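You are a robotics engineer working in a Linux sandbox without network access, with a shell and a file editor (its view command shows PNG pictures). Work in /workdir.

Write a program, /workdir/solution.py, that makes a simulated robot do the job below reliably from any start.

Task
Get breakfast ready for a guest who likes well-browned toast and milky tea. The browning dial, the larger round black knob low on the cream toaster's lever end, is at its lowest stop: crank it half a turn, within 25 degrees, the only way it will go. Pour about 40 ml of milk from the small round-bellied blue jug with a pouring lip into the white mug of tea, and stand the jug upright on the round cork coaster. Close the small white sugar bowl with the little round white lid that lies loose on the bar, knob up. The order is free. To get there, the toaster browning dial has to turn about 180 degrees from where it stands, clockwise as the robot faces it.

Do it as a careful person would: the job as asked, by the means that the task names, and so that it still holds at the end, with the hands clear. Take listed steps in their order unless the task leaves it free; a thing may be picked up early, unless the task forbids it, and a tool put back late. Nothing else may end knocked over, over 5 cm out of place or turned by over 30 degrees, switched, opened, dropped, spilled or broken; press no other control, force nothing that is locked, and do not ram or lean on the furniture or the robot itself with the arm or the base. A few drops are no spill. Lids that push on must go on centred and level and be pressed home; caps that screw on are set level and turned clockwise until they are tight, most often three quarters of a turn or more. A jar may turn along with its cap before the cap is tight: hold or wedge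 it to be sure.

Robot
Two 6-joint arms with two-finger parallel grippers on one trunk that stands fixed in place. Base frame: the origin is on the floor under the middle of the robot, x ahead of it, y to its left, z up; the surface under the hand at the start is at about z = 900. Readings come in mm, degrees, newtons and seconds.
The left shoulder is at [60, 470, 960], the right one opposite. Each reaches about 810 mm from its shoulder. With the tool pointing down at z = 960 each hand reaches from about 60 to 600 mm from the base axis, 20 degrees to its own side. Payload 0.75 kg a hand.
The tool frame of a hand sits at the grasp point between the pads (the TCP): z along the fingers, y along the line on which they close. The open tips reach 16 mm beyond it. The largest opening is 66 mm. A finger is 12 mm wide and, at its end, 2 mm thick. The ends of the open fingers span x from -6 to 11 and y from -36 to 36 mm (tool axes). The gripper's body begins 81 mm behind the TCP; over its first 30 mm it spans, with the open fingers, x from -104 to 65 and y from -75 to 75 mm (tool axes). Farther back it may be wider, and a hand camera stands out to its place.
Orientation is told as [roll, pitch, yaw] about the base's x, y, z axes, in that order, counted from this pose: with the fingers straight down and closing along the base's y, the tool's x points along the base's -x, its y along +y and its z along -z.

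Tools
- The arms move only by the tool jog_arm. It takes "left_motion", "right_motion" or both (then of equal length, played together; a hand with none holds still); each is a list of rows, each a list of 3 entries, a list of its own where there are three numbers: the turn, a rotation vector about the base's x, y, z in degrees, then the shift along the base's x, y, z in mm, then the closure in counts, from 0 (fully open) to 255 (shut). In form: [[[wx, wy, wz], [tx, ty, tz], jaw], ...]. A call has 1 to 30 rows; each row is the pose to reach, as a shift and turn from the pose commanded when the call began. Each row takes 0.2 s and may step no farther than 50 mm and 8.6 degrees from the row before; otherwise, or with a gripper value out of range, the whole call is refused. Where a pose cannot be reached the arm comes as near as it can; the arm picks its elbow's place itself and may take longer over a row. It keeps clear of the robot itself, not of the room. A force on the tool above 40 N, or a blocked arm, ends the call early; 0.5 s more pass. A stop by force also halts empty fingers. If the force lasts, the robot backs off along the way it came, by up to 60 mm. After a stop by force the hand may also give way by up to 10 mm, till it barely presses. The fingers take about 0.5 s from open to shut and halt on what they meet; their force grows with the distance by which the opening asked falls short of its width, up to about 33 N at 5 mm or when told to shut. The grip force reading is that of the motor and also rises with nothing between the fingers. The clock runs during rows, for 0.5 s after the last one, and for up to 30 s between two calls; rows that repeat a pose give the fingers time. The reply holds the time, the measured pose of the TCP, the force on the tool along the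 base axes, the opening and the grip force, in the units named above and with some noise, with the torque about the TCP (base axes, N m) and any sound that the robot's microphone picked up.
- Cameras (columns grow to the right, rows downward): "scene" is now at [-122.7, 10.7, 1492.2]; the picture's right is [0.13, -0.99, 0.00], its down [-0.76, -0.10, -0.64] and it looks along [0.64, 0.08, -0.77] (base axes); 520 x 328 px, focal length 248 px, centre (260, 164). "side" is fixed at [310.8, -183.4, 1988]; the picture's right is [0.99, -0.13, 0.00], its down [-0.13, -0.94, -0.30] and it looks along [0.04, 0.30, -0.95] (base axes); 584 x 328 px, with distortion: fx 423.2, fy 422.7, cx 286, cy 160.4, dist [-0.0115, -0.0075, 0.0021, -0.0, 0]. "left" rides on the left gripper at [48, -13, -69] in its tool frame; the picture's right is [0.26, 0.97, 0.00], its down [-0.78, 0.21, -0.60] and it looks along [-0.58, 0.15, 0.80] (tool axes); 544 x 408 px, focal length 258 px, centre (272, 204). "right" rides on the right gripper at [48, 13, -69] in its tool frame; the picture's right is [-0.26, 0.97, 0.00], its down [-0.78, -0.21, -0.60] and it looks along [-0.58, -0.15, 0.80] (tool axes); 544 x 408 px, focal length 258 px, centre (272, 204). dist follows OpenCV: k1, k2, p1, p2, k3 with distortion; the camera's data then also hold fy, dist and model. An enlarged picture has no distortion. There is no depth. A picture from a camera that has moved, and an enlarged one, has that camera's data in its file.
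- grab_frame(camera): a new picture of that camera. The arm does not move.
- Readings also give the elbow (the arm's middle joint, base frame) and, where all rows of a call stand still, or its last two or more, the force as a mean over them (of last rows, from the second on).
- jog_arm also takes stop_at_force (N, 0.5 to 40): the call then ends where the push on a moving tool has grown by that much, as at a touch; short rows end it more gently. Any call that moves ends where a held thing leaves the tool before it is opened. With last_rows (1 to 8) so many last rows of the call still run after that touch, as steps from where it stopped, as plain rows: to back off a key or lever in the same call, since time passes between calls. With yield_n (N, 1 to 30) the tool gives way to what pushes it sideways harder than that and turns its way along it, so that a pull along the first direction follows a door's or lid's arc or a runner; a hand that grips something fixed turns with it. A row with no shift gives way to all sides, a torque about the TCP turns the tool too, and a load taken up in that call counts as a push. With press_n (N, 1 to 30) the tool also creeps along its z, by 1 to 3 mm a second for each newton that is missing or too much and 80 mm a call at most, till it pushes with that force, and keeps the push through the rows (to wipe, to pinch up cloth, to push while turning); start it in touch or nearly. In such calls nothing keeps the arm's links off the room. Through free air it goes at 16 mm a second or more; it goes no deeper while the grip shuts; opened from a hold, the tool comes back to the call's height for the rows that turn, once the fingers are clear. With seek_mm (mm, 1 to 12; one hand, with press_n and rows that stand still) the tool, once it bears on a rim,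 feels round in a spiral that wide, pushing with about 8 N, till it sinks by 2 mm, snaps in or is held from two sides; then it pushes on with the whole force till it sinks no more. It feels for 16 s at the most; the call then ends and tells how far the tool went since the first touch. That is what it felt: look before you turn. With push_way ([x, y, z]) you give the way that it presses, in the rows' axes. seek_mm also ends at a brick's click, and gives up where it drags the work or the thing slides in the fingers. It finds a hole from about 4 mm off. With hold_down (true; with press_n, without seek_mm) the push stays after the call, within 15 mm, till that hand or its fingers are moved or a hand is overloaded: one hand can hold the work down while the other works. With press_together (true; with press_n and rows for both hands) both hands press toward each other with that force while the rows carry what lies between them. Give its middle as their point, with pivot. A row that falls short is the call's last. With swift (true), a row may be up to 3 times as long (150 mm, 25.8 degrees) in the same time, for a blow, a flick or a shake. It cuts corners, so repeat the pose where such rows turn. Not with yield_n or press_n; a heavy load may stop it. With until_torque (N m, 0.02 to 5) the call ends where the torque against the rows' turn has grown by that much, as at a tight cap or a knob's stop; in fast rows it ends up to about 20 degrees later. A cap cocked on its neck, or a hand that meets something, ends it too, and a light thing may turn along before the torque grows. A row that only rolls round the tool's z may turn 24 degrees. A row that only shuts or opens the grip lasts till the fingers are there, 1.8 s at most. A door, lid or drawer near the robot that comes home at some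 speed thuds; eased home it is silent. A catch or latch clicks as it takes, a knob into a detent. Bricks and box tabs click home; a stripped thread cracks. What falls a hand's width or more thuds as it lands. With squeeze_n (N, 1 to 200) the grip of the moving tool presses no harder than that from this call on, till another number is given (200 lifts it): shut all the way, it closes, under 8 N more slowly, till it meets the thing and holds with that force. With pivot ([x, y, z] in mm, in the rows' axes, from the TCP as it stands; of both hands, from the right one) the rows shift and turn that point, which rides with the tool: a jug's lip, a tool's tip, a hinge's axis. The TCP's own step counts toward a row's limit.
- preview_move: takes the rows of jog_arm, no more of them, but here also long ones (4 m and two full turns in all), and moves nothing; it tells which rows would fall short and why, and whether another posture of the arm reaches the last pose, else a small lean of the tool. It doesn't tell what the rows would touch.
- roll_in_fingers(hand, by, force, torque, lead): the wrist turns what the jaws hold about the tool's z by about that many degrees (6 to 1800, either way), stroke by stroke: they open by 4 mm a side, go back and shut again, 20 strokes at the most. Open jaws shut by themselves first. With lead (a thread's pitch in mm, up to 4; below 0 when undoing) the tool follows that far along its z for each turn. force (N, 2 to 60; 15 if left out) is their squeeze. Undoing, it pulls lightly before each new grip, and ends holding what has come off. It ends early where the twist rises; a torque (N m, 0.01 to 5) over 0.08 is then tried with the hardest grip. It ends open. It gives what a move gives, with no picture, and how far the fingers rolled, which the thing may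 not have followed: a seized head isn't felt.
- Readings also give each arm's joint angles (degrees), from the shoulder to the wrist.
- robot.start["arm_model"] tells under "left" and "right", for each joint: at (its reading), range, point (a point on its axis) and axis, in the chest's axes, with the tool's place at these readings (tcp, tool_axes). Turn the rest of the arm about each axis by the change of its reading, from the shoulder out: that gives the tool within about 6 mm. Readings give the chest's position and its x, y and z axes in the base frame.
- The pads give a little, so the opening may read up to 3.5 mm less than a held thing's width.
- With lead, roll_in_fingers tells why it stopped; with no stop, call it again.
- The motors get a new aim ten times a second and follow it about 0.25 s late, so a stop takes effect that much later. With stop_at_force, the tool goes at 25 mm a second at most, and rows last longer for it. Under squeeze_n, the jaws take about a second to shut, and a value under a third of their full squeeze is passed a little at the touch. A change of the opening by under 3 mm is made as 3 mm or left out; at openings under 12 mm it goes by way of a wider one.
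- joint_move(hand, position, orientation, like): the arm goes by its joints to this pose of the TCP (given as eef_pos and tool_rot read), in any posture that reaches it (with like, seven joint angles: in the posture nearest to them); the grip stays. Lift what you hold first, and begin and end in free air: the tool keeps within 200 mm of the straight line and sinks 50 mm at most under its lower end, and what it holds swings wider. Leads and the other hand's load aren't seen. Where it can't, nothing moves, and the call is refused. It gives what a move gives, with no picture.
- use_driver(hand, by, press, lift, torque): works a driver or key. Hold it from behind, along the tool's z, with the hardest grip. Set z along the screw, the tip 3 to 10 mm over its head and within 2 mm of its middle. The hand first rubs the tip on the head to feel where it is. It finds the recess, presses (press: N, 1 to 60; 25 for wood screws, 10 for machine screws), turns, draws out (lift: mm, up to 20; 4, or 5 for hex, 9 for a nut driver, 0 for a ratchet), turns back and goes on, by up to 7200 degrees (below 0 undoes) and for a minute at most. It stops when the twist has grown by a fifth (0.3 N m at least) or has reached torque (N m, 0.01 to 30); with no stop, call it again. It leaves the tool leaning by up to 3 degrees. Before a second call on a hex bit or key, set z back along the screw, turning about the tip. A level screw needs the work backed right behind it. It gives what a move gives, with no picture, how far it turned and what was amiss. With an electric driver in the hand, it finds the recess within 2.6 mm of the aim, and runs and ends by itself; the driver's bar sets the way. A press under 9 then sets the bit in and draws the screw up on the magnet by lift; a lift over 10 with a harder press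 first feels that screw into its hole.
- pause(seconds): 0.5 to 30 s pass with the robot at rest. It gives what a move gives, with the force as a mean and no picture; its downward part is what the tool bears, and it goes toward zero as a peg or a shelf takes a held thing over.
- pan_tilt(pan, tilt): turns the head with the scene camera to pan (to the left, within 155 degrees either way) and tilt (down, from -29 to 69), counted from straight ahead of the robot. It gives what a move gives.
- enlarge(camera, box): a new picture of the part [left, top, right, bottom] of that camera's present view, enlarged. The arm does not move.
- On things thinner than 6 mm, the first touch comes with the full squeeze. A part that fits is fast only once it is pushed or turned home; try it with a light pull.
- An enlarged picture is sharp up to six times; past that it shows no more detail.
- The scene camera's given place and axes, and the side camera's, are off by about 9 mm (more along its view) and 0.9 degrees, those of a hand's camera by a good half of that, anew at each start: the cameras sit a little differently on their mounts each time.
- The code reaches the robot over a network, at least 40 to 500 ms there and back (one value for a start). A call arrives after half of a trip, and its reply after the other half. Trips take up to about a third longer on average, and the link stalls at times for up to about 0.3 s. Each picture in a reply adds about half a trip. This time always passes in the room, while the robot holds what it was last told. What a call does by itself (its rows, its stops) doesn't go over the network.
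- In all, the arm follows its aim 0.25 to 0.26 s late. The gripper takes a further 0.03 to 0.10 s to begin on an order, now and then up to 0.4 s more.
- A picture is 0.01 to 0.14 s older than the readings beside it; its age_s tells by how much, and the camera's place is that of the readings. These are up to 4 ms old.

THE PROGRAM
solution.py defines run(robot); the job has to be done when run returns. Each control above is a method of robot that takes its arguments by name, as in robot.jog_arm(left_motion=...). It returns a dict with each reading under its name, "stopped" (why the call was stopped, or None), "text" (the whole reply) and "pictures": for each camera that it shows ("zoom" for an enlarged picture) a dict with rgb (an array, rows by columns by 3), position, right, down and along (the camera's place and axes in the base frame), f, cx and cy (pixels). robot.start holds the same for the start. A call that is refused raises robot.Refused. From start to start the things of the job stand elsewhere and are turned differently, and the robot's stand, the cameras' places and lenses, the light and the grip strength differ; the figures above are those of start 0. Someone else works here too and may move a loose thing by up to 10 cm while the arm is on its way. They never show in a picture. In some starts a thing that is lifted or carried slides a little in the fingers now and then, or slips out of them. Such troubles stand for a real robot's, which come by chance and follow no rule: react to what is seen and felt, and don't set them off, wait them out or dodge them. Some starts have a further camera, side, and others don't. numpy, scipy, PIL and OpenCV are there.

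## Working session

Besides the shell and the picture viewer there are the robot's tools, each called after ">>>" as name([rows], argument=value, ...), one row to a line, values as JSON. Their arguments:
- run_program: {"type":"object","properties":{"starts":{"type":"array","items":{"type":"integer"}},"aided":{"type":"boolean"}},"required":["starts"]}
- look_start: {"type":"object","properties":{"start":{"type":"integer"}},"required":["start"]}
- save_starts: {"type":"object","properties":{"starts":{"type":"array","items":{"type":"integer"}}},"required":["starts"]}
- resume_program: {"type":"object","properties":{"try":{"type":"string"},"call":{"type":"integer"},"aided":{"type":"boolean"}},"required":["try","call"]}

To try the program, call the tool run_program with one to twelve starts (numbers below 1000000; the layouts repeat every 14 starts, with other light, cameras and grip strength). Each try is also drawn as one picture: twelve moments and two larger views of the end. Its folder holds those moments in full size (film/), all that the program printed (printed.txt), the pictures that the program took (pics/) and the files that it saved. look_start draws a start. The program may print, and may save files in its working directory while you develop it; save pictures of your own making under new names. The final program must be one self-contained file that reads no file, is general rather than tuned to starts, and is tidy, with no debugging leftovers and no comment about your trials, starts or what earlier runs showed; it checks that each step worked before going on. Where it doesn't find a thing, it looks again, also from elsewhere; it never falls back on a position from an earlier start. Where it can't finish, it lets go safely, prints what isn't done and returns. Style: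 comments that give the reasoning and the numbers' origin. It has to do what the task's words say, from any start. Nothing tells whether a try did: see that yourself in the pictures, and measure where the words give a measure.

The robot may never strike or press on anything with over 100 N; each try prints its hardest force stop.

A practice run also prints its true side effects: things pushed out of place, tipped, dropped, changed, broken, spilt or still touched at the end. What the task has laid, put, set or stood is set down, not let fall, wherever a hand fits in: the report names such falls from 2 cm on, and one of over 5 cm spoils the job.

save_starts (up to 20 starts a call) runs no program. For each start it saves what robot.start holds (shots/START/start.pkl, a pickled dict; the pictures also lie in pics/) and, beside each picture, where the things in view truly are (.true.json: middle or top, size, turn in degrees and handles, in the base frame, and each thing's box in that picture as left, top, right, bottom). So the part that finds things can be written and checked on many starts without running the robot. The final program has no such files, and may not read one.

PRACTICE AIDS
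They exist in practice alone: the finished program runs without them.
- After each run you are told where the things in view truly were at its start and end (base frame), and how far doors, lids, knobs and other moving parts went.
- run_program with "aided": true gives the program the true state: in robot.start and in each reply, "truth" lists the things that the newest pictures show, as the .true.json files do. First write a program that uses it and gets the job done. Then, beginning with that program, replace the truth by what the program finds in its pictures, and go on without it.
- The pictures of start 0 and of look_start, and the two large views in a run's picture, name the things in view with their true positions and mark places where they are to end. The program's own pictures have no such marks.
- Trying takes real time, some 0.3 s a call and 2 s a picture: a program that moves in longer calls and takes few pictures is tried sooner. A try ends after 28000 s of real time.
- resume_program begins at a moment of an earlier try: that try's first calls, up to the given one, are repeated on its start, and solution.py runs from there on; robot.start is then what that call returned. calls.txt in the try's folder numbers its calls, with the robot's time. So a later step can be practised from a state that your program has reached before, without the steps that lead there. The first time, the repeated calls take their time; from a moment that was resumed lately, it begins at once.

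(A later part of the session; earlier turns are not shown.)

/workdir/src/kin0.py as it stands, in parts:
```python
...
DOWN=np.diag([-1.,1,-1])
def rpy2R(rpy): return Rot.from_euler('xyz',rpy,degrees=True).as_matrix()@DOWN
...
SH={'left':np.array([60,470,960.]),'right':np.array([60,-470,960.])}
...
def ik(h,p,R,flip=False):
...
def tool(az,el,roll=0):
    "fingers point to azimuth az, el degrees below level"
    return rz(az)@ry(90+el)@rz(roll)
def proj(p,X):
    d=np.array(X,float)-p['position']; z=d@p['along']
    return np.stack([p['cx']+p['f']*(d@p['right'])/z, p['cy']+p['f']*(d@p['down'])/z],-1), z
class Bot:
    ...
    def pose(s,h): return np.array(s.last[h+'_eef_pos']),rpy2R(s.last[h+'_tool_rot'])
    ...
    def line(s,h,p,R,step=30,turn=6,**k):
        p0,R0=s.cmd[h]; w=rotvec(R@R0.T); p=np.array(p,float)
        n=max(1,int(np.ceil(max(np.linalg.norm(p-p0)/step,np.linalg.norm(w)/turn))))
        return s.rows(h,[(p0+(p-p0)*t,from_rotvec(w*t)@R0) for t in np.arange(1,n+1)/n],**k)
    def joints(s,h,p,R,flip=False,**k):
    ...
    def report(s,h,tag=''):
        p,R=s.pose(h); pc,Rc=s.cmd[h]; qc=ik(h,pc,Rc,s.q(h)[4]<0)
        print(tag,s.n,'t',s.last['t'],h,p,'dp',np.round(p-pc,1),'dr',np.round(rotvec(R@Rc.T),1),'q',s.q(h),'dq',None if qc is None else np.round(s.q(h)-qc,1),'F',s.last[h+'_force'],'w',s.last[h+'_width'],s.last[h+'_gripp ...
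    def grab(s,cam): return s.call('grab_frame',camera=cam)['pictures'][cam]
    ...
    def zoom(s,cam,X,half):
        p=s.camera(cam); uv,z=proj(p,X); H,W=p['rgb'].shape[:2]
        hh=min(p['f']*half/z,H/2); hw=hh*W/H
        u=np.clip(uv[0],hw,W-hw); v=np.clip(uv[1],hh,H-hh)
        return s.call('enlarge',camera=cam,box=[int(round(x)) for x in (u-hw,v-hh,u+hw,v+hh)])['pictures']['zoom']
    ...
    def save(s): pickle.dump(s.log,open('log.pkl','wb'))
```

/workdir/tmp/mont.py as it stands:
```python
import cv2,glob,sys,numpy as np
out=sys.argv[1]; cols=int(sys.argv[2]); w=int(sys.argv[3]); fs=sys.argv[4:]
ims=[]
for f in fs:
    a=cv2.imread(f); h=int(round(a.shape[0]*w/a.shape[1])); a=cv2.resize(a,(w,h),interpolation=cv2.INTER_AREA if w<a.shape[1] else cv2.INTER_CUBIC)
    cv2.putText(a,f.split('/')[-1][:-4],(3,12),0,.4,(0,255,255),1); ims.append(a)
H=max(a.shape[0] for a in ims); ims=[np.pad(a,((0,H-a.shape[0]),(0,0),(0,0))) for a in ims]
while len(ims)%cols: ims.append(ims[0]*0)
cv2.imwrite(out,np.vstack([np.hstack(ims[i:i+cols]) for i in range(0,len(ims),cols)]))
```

View /workdir/tmp/a.png

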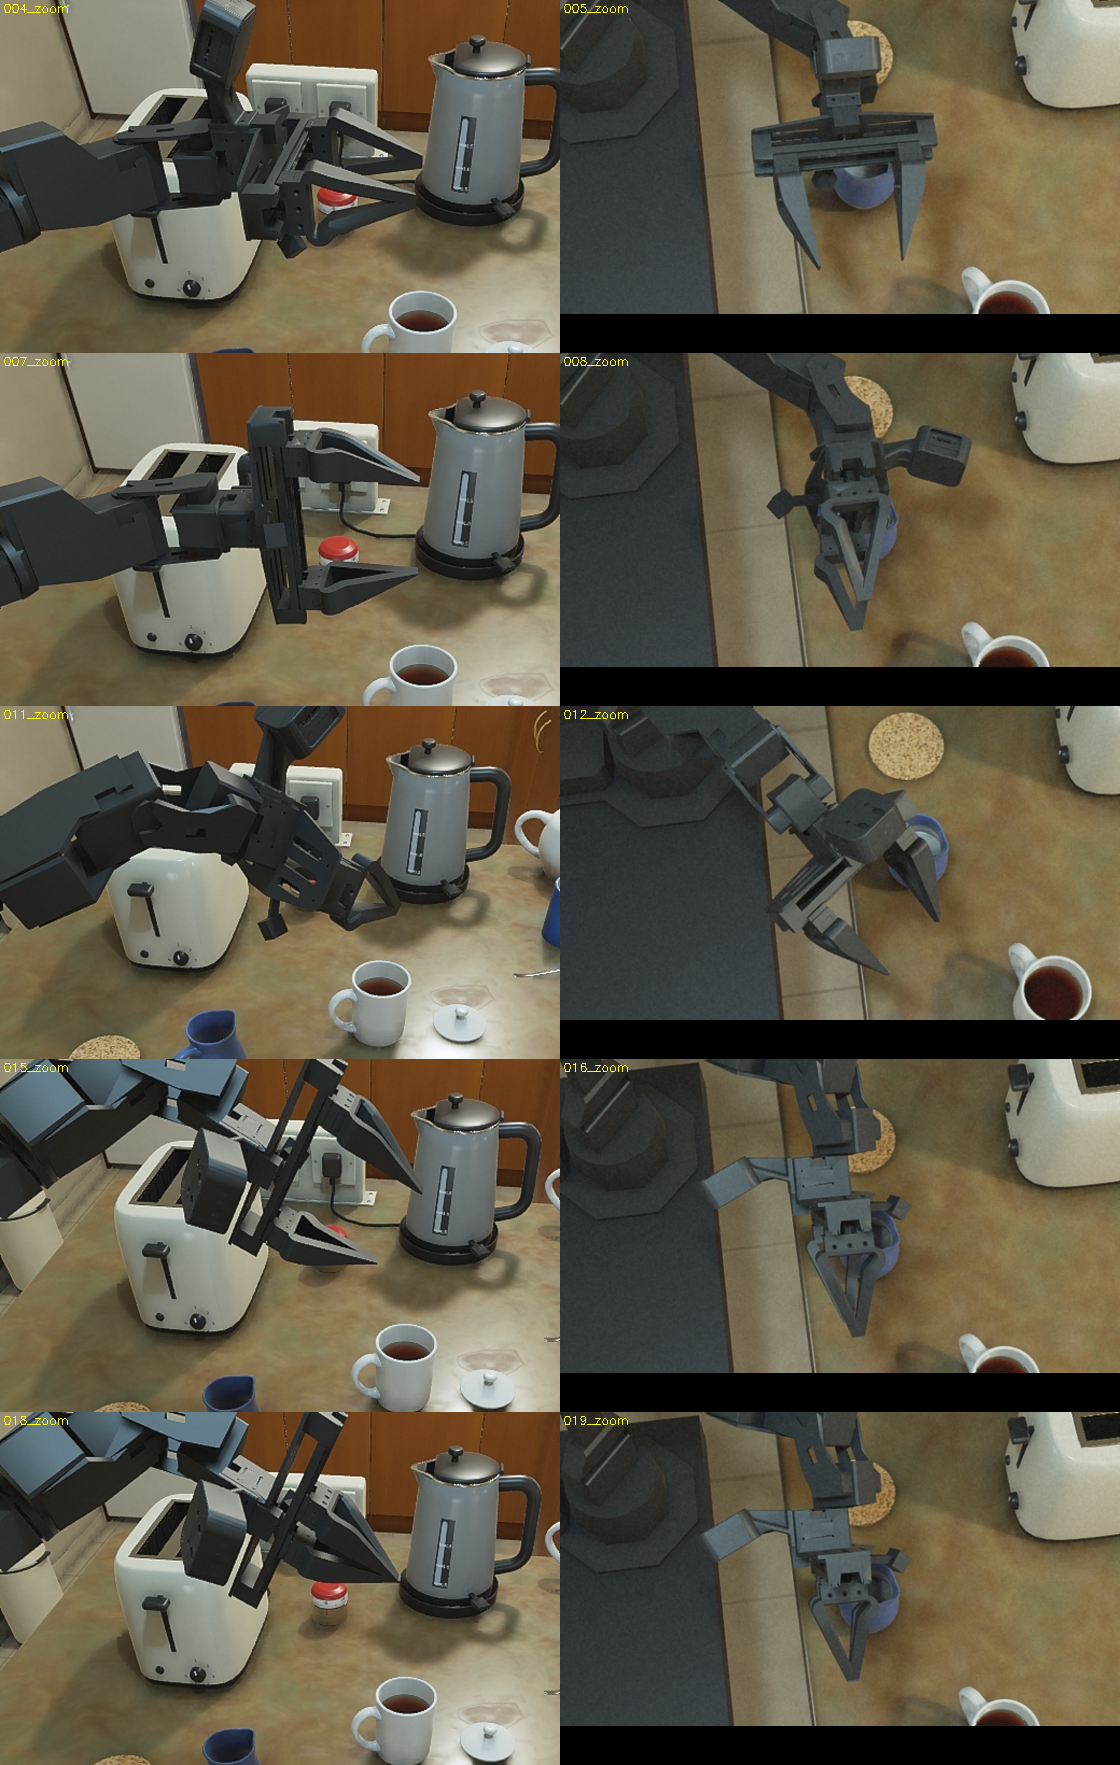

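```bash
cd /workdir; cat >> src/kin0.py <<'E'
def camrel(b,h):
    st=b.r.start; p=st['pictures'][h]; R0=rpy2R(st[h+'_tool_rot'])
    return R0.T@(p['position']-st[h+'_eef_pos']), R0.T@np.array([p['right'],p['down'],p['along']]).T
def settle(b,h,p,R,n=3):
    for i in range(n):
        pm,Rm=b.pose(h); pc,Rc=b.cmd[h]
        if np.linalg.norm(p-pm)<2: break
        b.line(h,pc+(p-pm),R@Rm.T@Rc)
def goto(b,h,p,R,high=1150):
    p=np.array(p,float); pc,Rc=b.cmd[h]
    if pc[2]<high-10: 
        up=np.array([pc[0],pc[1],high])
        while ik(h,up,Rc) is None: up[:2]+=(SH[h][:2]-up[:2])*.03
        b.line(h,up,Rc)
    up=np.array([p[0],p[1],max(high,p[2])])
    if ik(h,p,R) is None: print('unreachable',h,p); return False
    for i in range(20):
        if ik(h,up,R) is None: up[:2]+=(SH[h][:2]-up[:2])*.03
    b.joints(h,up,R); b.line(h,p+[0,0,8],R); settle(b,h,p,R,1); return True
def view(b,h,X,az,el,dist,zc):
    "camera dist from X (level), at height zc, tool at el"
    c,Rc=camrel(b,h); R=tool(az,el); a=R@Rc[:,2]; a=a[:2]/np.linalg.norm(a[:2])
    C=np.r_[np.array(X[:2])-a*dist,zc]
    return goto(b,h,C-R@c,R)
E
cat > tmp/e2.py <<'E'
def run(robot):
    np.set_printoptions(suppress=True,linewidth=200)
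    b=Bot(robot); T={t['name']:np.array(t['centre']) for t in robot.start['truth']}
    try:
        def shot(h,n,az,el,dist,zc,half=70):
            if view(b,h,T[n],az,el,dist,zc):
                b.grab(h); b.zoom(h,T[n],half); print(n,b.n,az,el,dist,zc); b.report(h)
        shot('left','milk jug',-40,37,200,975,75)
        shot('left','milk jug',-40,75,110,1100,75)
        shot('left','milk jug',-80,60,150,1050,75)
        shot('left','milk jug',-20,100,50,1130,75)
        shot('left','toaster browning dial',-9,37,170,970,45)
        shot('left','toaster browning dial',-50,45,170,985,45)
        shot('left','coaster',-30,90,80,1080,70)
        goto(b,'left',[300,470,1160],DOWN)
        shot('right','sugar bowl',40,37,190,965,55)
        shot('right','sugar bowl',40,80,90,1070,60)
        shot('right','sugar bowl lid',25,42,150,950,45)
        shot('right','sugar bowl lid',25,80,90,1050,55)
        shot('right','mug',75,40,190,985,75)
        shot('right','mug',40,70,100,1120,70)
    finally: b.save()
E
cat src/kin0.py tmp/e2.py > solution.py
```

```text
(no output)
```

>>> run_program(starts=[1], aided=true)

```text
start 1: the program ran to its end; ended at 84 s after 69 calls; force stops 0; side effects: none; picture: runs/004_start1/film.png
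truly, at the start (base frame, mm): sugar bowl lid middle [563.0, -334.0, 918.0], turned 166.0 degrees; sugar bowl middle [457.0, -187.0, 932.0], turned -51.0 degrees; toaster browning dial middle [632.0, 250.0, 938.0], turned to 0.0 degrees (shut 0.0, open 250.0); milk jug middle [460.0, 144.0, 950.0], turned -121.0 degrees; mug middle [604.0, -106.0, 947.0], turned -10.0 degrees; coaster middle [464.0, 358.0, 903.0], turned -145.0 degrees; slice of bread middle [489.0, -530.0, 913.0]; side plate middle [490.0, -530.0, 910.0], turned -90.0 degrees
truly, at the end (base frame, mm): sugar bowl lid middle [563.0, -334.0, 918.0], turned 166.0 degrees; sugar bowl middle [457.0, -187.0, 932.0], turned -51.0 degrees; toaster browning dial middle [632.0, 250.0, 938.0], turned to 0.0 degrees (shut 0.0, open 250.0); milk jug middle [460.0, 144.0, 950.0], turned -122.0 degrees; mug middle [604.0, -106.0, 947.0], turned -10.0 degrees; coaster middle [464.0, 358.0, 903.0], turned -145.0 degrees; teaspoon middle [715.0, -340.0, 907.0], turned -82.0 degrees; mug middle [830.0, -380.0, 947.0], turned -70.0 degrees; slice of bread middle [489.0, -530.0, 913.0]; side plate middle [490.0, -530.0, 910.0], turned -90.0 degrees; kettle lid middle [981.0, -115.0, 1115.0], turned to -0.0 degrees (shut 0.0, open 82.0); toaster cancel button middle [635.0, 310.0, 938.0], slid to -0.0 (shut 0.0, open 2.0)
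truly, parts that move: toaster browning dial turns from 0 (shut) to 250 (open) degrees: 0 at the start, 0 to 0 on the way, 0 at the end; toaster lever slides from 0 (shut) to 76 (open) mm: -0 at the start, -0 to -0 on the way, -0 at the end; top bar drawer slides from 0 (shut) to 390 (open) mm: 0 at the start, 0 to 0 on the way, 0 at the end; toaster cancel button slides from 0 (shut) to 2 (open) mm: -0 at the start, -0 to -0 on the way, -0 at the end; dial turns from 0 (shut) to 355 (open) degrees: 0 at the start, 0 to 0 on the way, 0 at the end; middle bar drawer slides from 0 (shut) to 390 (open) mm: 0 at the start, 0 to 0 on the way, 0 at the end; kettle switch turns from 0 (shut) to 14 (open) degrees: 0 at the start, 0 to 0 on the way, 0 at the end; kettle lid turns from 0 (shut) to 82 (open) degrees: -0 at the start, -0 to -0 on the way, -0 at the end
milk jug 5 -40 37 200 975
 5 t 6.2 left [362.1 204.9 975.3] dp [-3.2  3.8 12.6] dr [-1.1  0.5 -1.5] q [-41.4 -12.1 136.8   8.9   2.1  -9.6] dq [  1.8  -2.7  -0.1 -86.2  -1.5  87.4] F [0.2, -2.4, 7.2] w 66.0 0.0
milk jug 11 -40 75 110 1100
 11 t 13.2 left [ 422.3  167.8 1044.7] dp [ 0.8  3.7 -5.1] dr [-0.3  2.6 -0.6] q [-39.7  12.   78.7  -0.4  74.5   0.7] dq [ 1.3  0.9 -0.6 -2.4  1.5  2.1] F [16.8, -13.2, 6.3] w 66.0 0.0
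milk jug 17 -80 60 150 1050
 17 t 19.5 left [ 437.1  214.4 1008.2] dp [-0.4  4.2 -3.3] dr [ 0.3  3.5 -0.4] q [-23.7   8.3  94.4 -27.7  63.3  65.4] dq [ 1.1  1.6 -1.9 -0.8  4.   0. ] F [17.3, -5.4, 3.0] w 66.0 0.1
unreachable left [ 447.35605364  144.87882073 1052.78142894]
toaster browning dial 23 -9 37 170 970
 23 t 27.3 left [547.7 253.3 970. ] dp [-3.6  7.5 13.2] dr [-1.8 -0.6 -0.3] q [-30.2  12.3 108.2  65.9  18.6 -78.5] dq [ 1.3 -2.7  1.7 -1.6 -2.1  1.6] F [-5.2, 7.4, 7.1] w 66.0 0.2
toaster browning dial 29 -50 45 170 985
 29 t 35.3 left [568.4 307.7 969.4] dp [-3.8  5.6 11. ] dr [-1.1  0.7 -1.2] q [ -7.4  17.1  96.4 -47.6  40.5  72.6] dq [ 1.3 -1.  -0.6 -0.4  3.6  0.5] F [3.6, 0.9, 5.7] w 66.0 0.0
coaster 35 -30 90 80 1080
 35 t 41.9 left [ 435.2  366.9 1009.4] dp [-1.4  3.8 -0.3] dr [-1.3  2.4  0.2] q [-15.2   6.6  91.5  -0.3  82.4  15. ] dq [ 1.5  0.9 -1.  -1.9  2.2  1.6] F [17.1, -3.7, 4.3] w 66.0 0.1
sugar bowl 44 40 37 190 965
 44 t 52.9 right [ 367.7 -241.7  962.3] dp [-1.7  3.1  4.6] dr [ 0.  -0.7  0.7] q [ 34.2 -13.8 141.4  96.3   4.6 -99.8] dq [ 0.6 -0.6 -0.3 -5.2 -0.1  4.7] F [2.6, 1.4, 0.8] w 66.0 0.1
sugar bowl 50 40 80 90 1070
 50 t 60.6 right [ 431.5 -201.3 1007.2] dp [  0.9   1.1 -14.1] dr [-0.9  1.4  0.1] q [35.5 13.1 83.5  1.  73.4 -5.1] dq [ 0.   1.7  0.1  0.1 -0.1 -0.2] F [16.9, 11.7, 4.9] w 66.0 0.0
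sugar bowl lid 56 25 42 150 950
 56 t 67.3 right [ 499.6 -352.3  937.5] dp [-1.7  1.9  3.7] dr [ 0.1 -0.8  0.4] q [ 10.3   2.8 125.5  68.4  11.6 -78. ] dq [ 0.3 -0.7  0.4  2.5 -0.1 -2.6] F [2.3, -1.5, 3.3] w 66.0 0.1
sugar bowl lid 62 25 80 90 1050
 62 t 75.4 right [ 534.5 -341.5  988.2] dp [  0.6  -1.  -16.7] dr [-0.5  2.  -0.2] q [ 14.4  20.4  76.4   1.9  73.6 -10.9] dq [-0.2  1.9  0.1  0.1  0.1  0.1] F [22.5, 5.2, 4.1] w 66.0 0.0
mug 68 75 40 190 985
 68 t 82.2 right [ 562.1 -202.3  976. ] dp [ 0.6 -0.7 -0.4] dr [0.2 0.5 0.3] q [ 14.4  27.9  80.2  53.6  56.3 -85.6] dq [-0.3  0.4 -0.5  0.1  0.8  0.1] F [5.6, 1.8, 6.5] w 66.0 0.0
unreachable right [ 578.07680417 -121.07246207 1070.99026398]
```

```bash
cd /workdir; ls runs/004_start1 runs/004_start1/pics | tr '\n' ' '; python3 tmp/mont.py tmp/a.png 3 544 $(ls runs/004_start1/pics/*zoom.png); python3 tmp/mont.py tmp/b.png 4 400 $(ls runs/004_start1/pics/*left.png runs/004_start1/pics/*right.png | grep -v 000_)
```

```text
runs/004_start1: calls.txt film film.png log.pkl pics printed.txt solution.py  runs/004_start1/pics: 000_left.json 000_left.png 000_right.json 000_right.png 000_scene.json 000_scene.png 000_side.json 000_side.png 005_left.json 005_left.png 006_zoom.json 006_zoom.png 012_left.json 012_left.png 013_zoom.json 013_zoom.png 019_left.json 019_left.png 020_zoom.json 020_zoom.png 026_left.json 026_left.png 027_zoom.json 027_zoom.png 033_left.json 033_left.png 034_zoom.json 034_zoom.png 040_left.json 040_left.png 041_zoom.json 041_zoom.png 051_right.json 051_right.png 052_zoom.json 052_zoom.png 058_right.json 058_right.png 059_zoom.json 059_zoom.png 065_right.json 065_right.png 066_zoom.json 066_zoom.png 073_right.json 073_right.png 074_zoom.json 074_zoom.png 080_right.json 080_right.png 081_zoom.json 081_zoom.png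 
```

View /workdir/tmp/a.png

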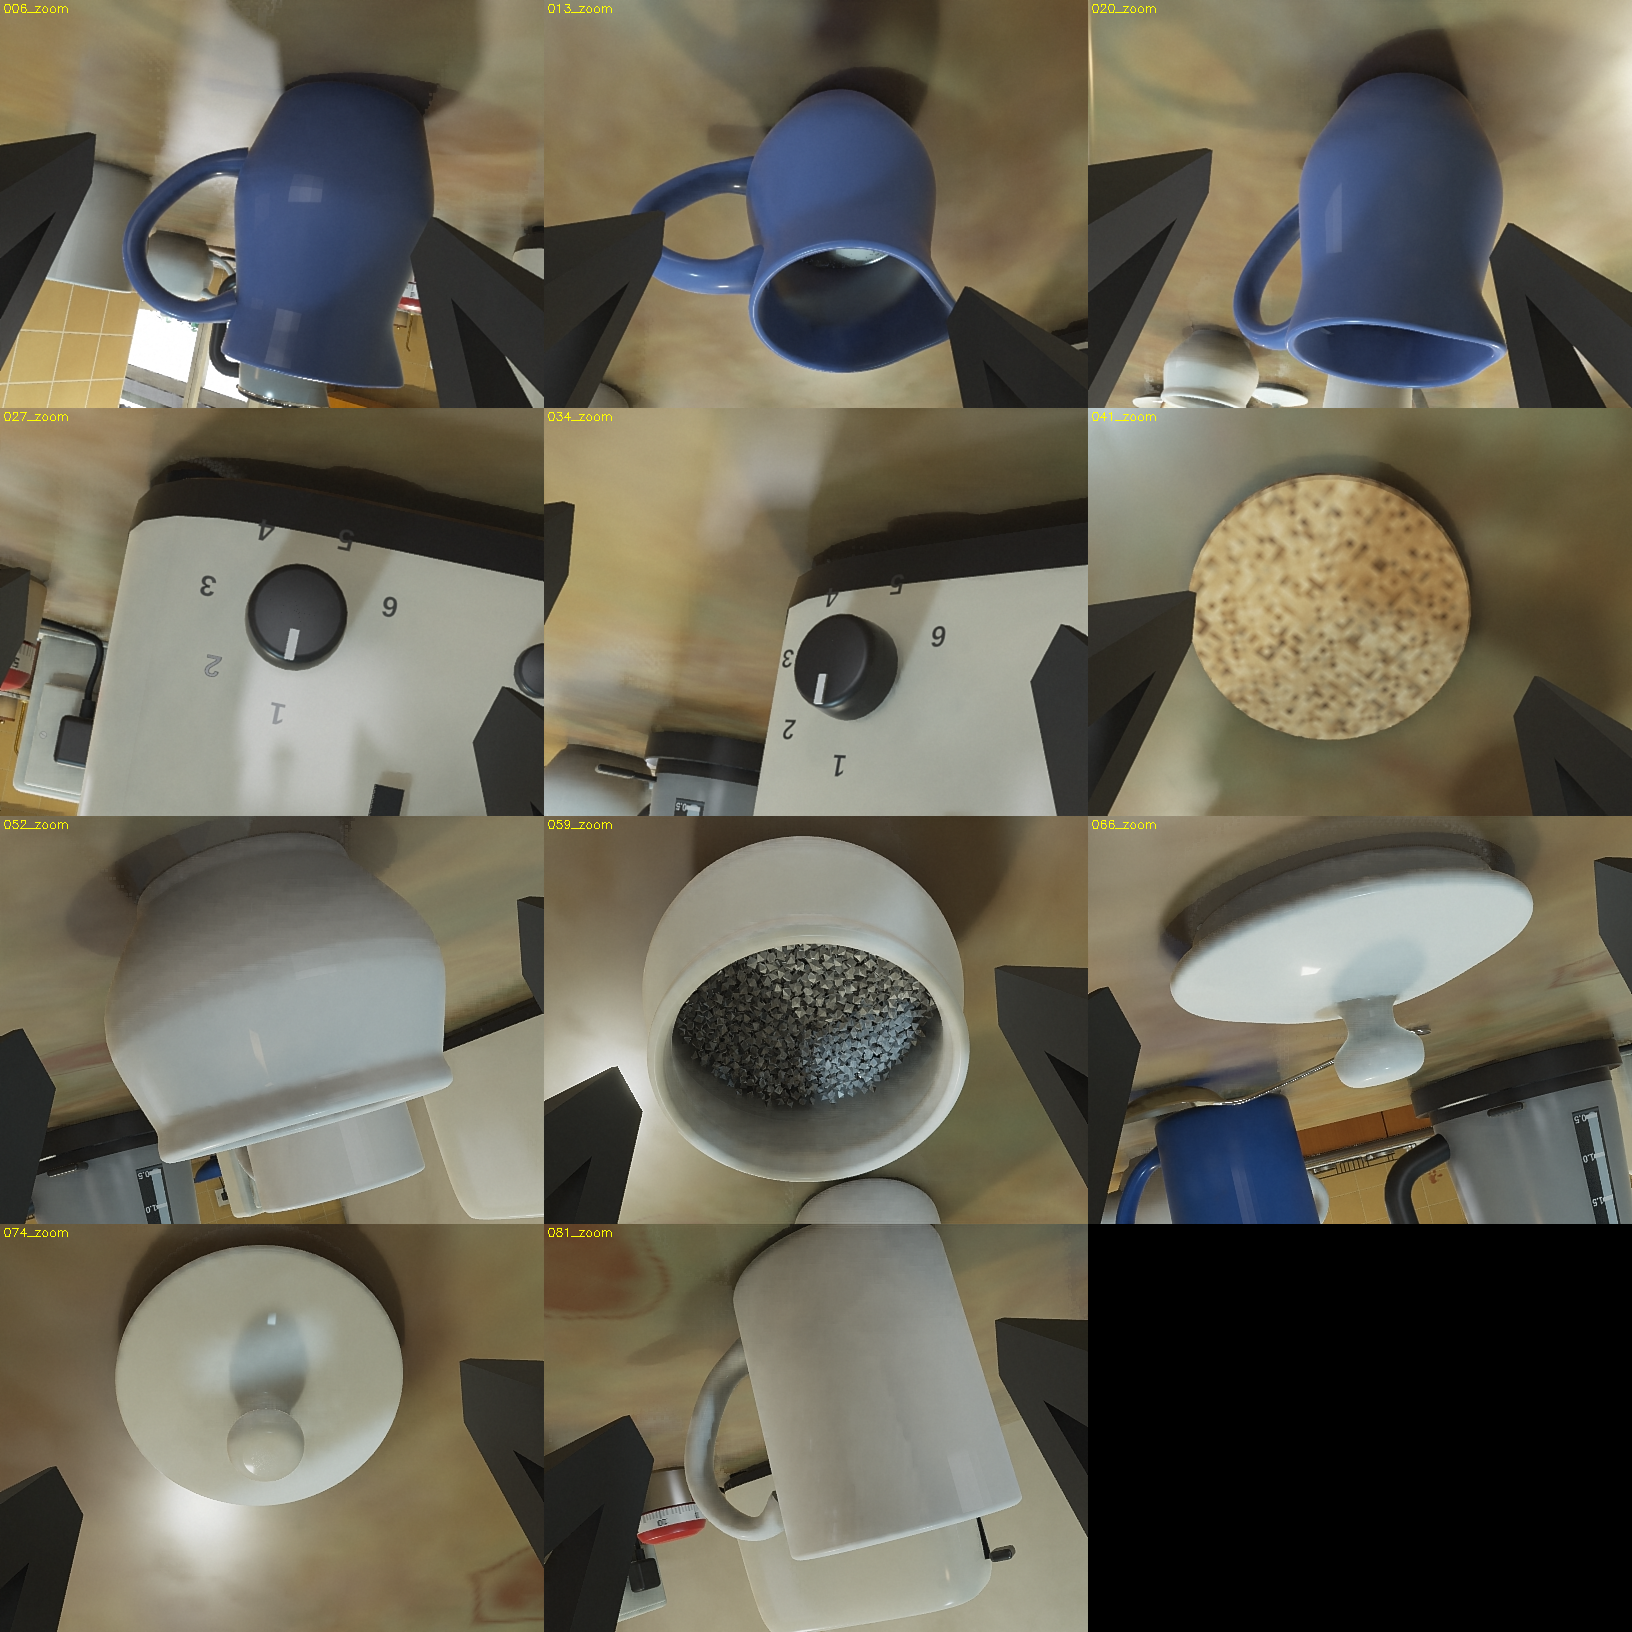

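View /workdir/tmp/b.png

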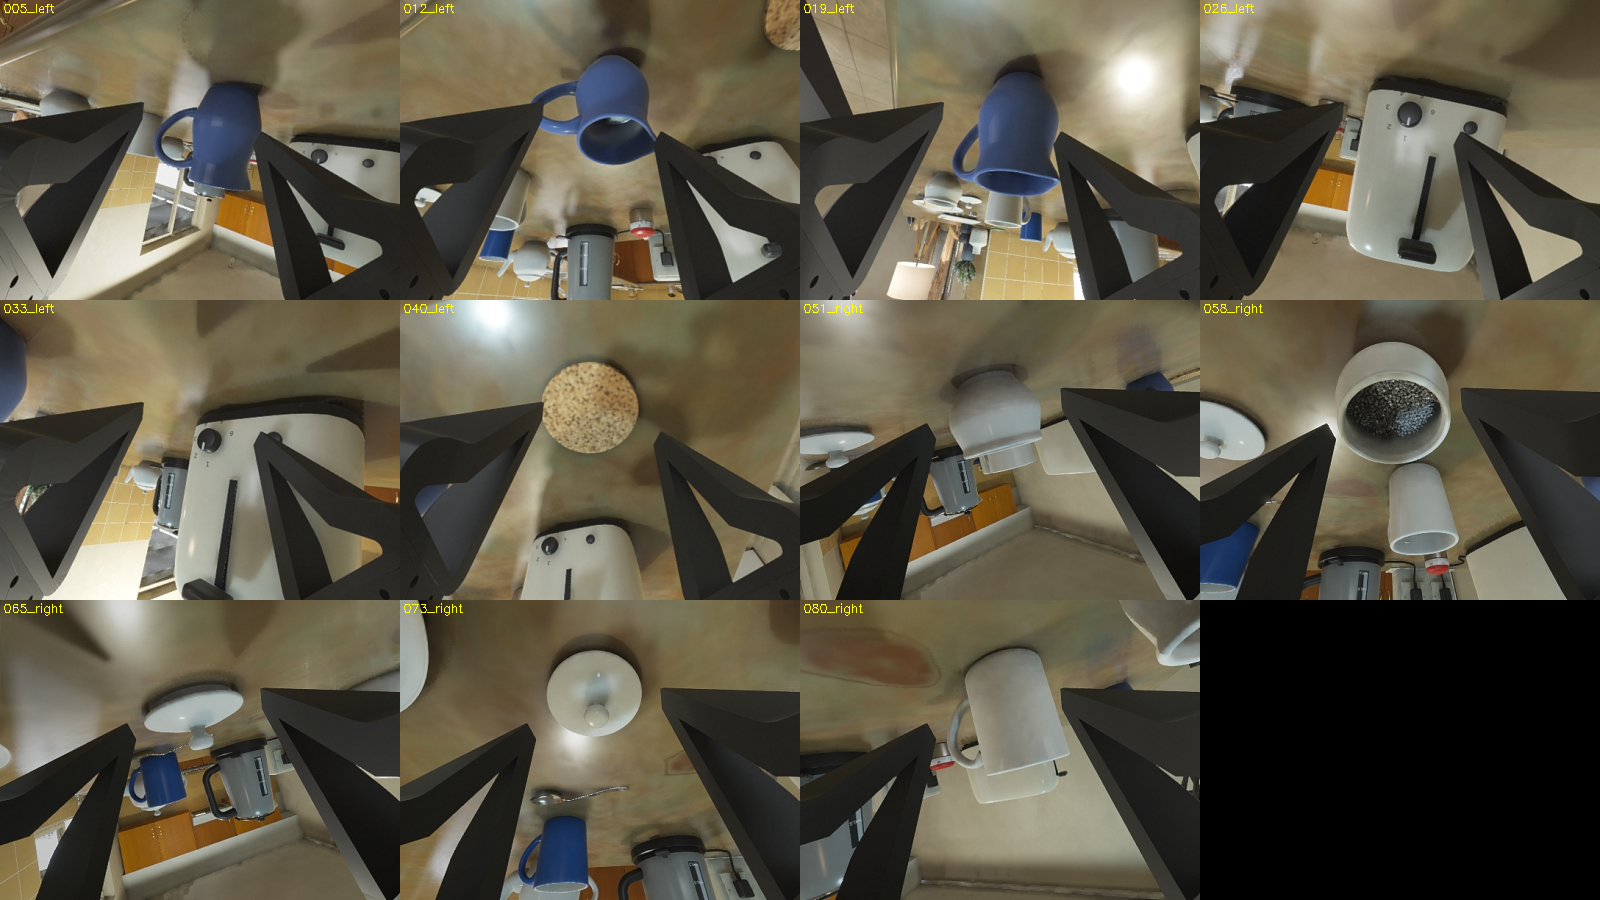

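```bash
cd /workdir; cat > tmp/common.py <<'E'
import sys, json, glob, pickle, numpy as np, cv2
sys.path.insert(0,'/workdir/src')
np.set_printoptions(suppress=True,linewidth=200,precision=2)
def load(f):
    p=json.load(open(f[:-4]+'.json')); p={k:(np.array(v) if isinstance(v,list) else v) for k,v in p.items()}
    p['rgb']=cv2.imread(f)[...,::-1].copy(); return p
def truth(s):
    T={}
    for f in glob.glob(f'/workdir/shots/{s%14}/pics/*.true.json'):
        for t in json.load(open(f))['things']: T.setdefault(t['name'],t)
    return T
E
cat > tmp/prof.py <<'E'
from common import *
from kin0 import *
T=truth(1); out=[]
for f,n,H in (('006','milk jug',115),('052','sugar bowl',115),('066','sugar bowl lid',115),('081','mug',115)):
    p=load(f'/workdir/runs/004_start1/pics/{f}_zoom.png'); c=np.array(T[n]['centre']); c[2]=900
    a=c-p['position']; a[2]=0; a/=np.linalg.norm(a); r=np.array([a[1],-a[0],0])
    S=4; u,v=np.meshgrid(np.arange(-85,85,1/S),np.arange(H,-25,-1/S))
    uv,_=proj(p,c+u[...,None]*r+v[...,None]*[0,0,1])
    im=cv2.remap(p['rgb'],uv[...,0].astype('f4'),uv[...,1].astype('f4'),cv2.INTER_CUBIC)
    for k in range(-80,81,10): im[::4,(k+85)*S]=(255,255,0) if k else (255,0,0)
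    for k in range(-20,H,10): im[(H-k)*S,::4]=(255,255,0) if k else (255,0,0)
    out.append(im); print(n,p['position']-c)
cv2.imwrite('/workdir/tmp/a.png',np.vstack([np.hstack(out[:2]),np.hstack(out[2:])])[...,::-1])
E
cd tmp; python3 prof.py
```

```text
milk jug [-170.   105.8   79.2]
sugar bowl [-162.   -98.1   65.6]
sugar bowl lid [-144.4  -41.4   47.8]
mug [ -75.8 -173.8   83.5]
```

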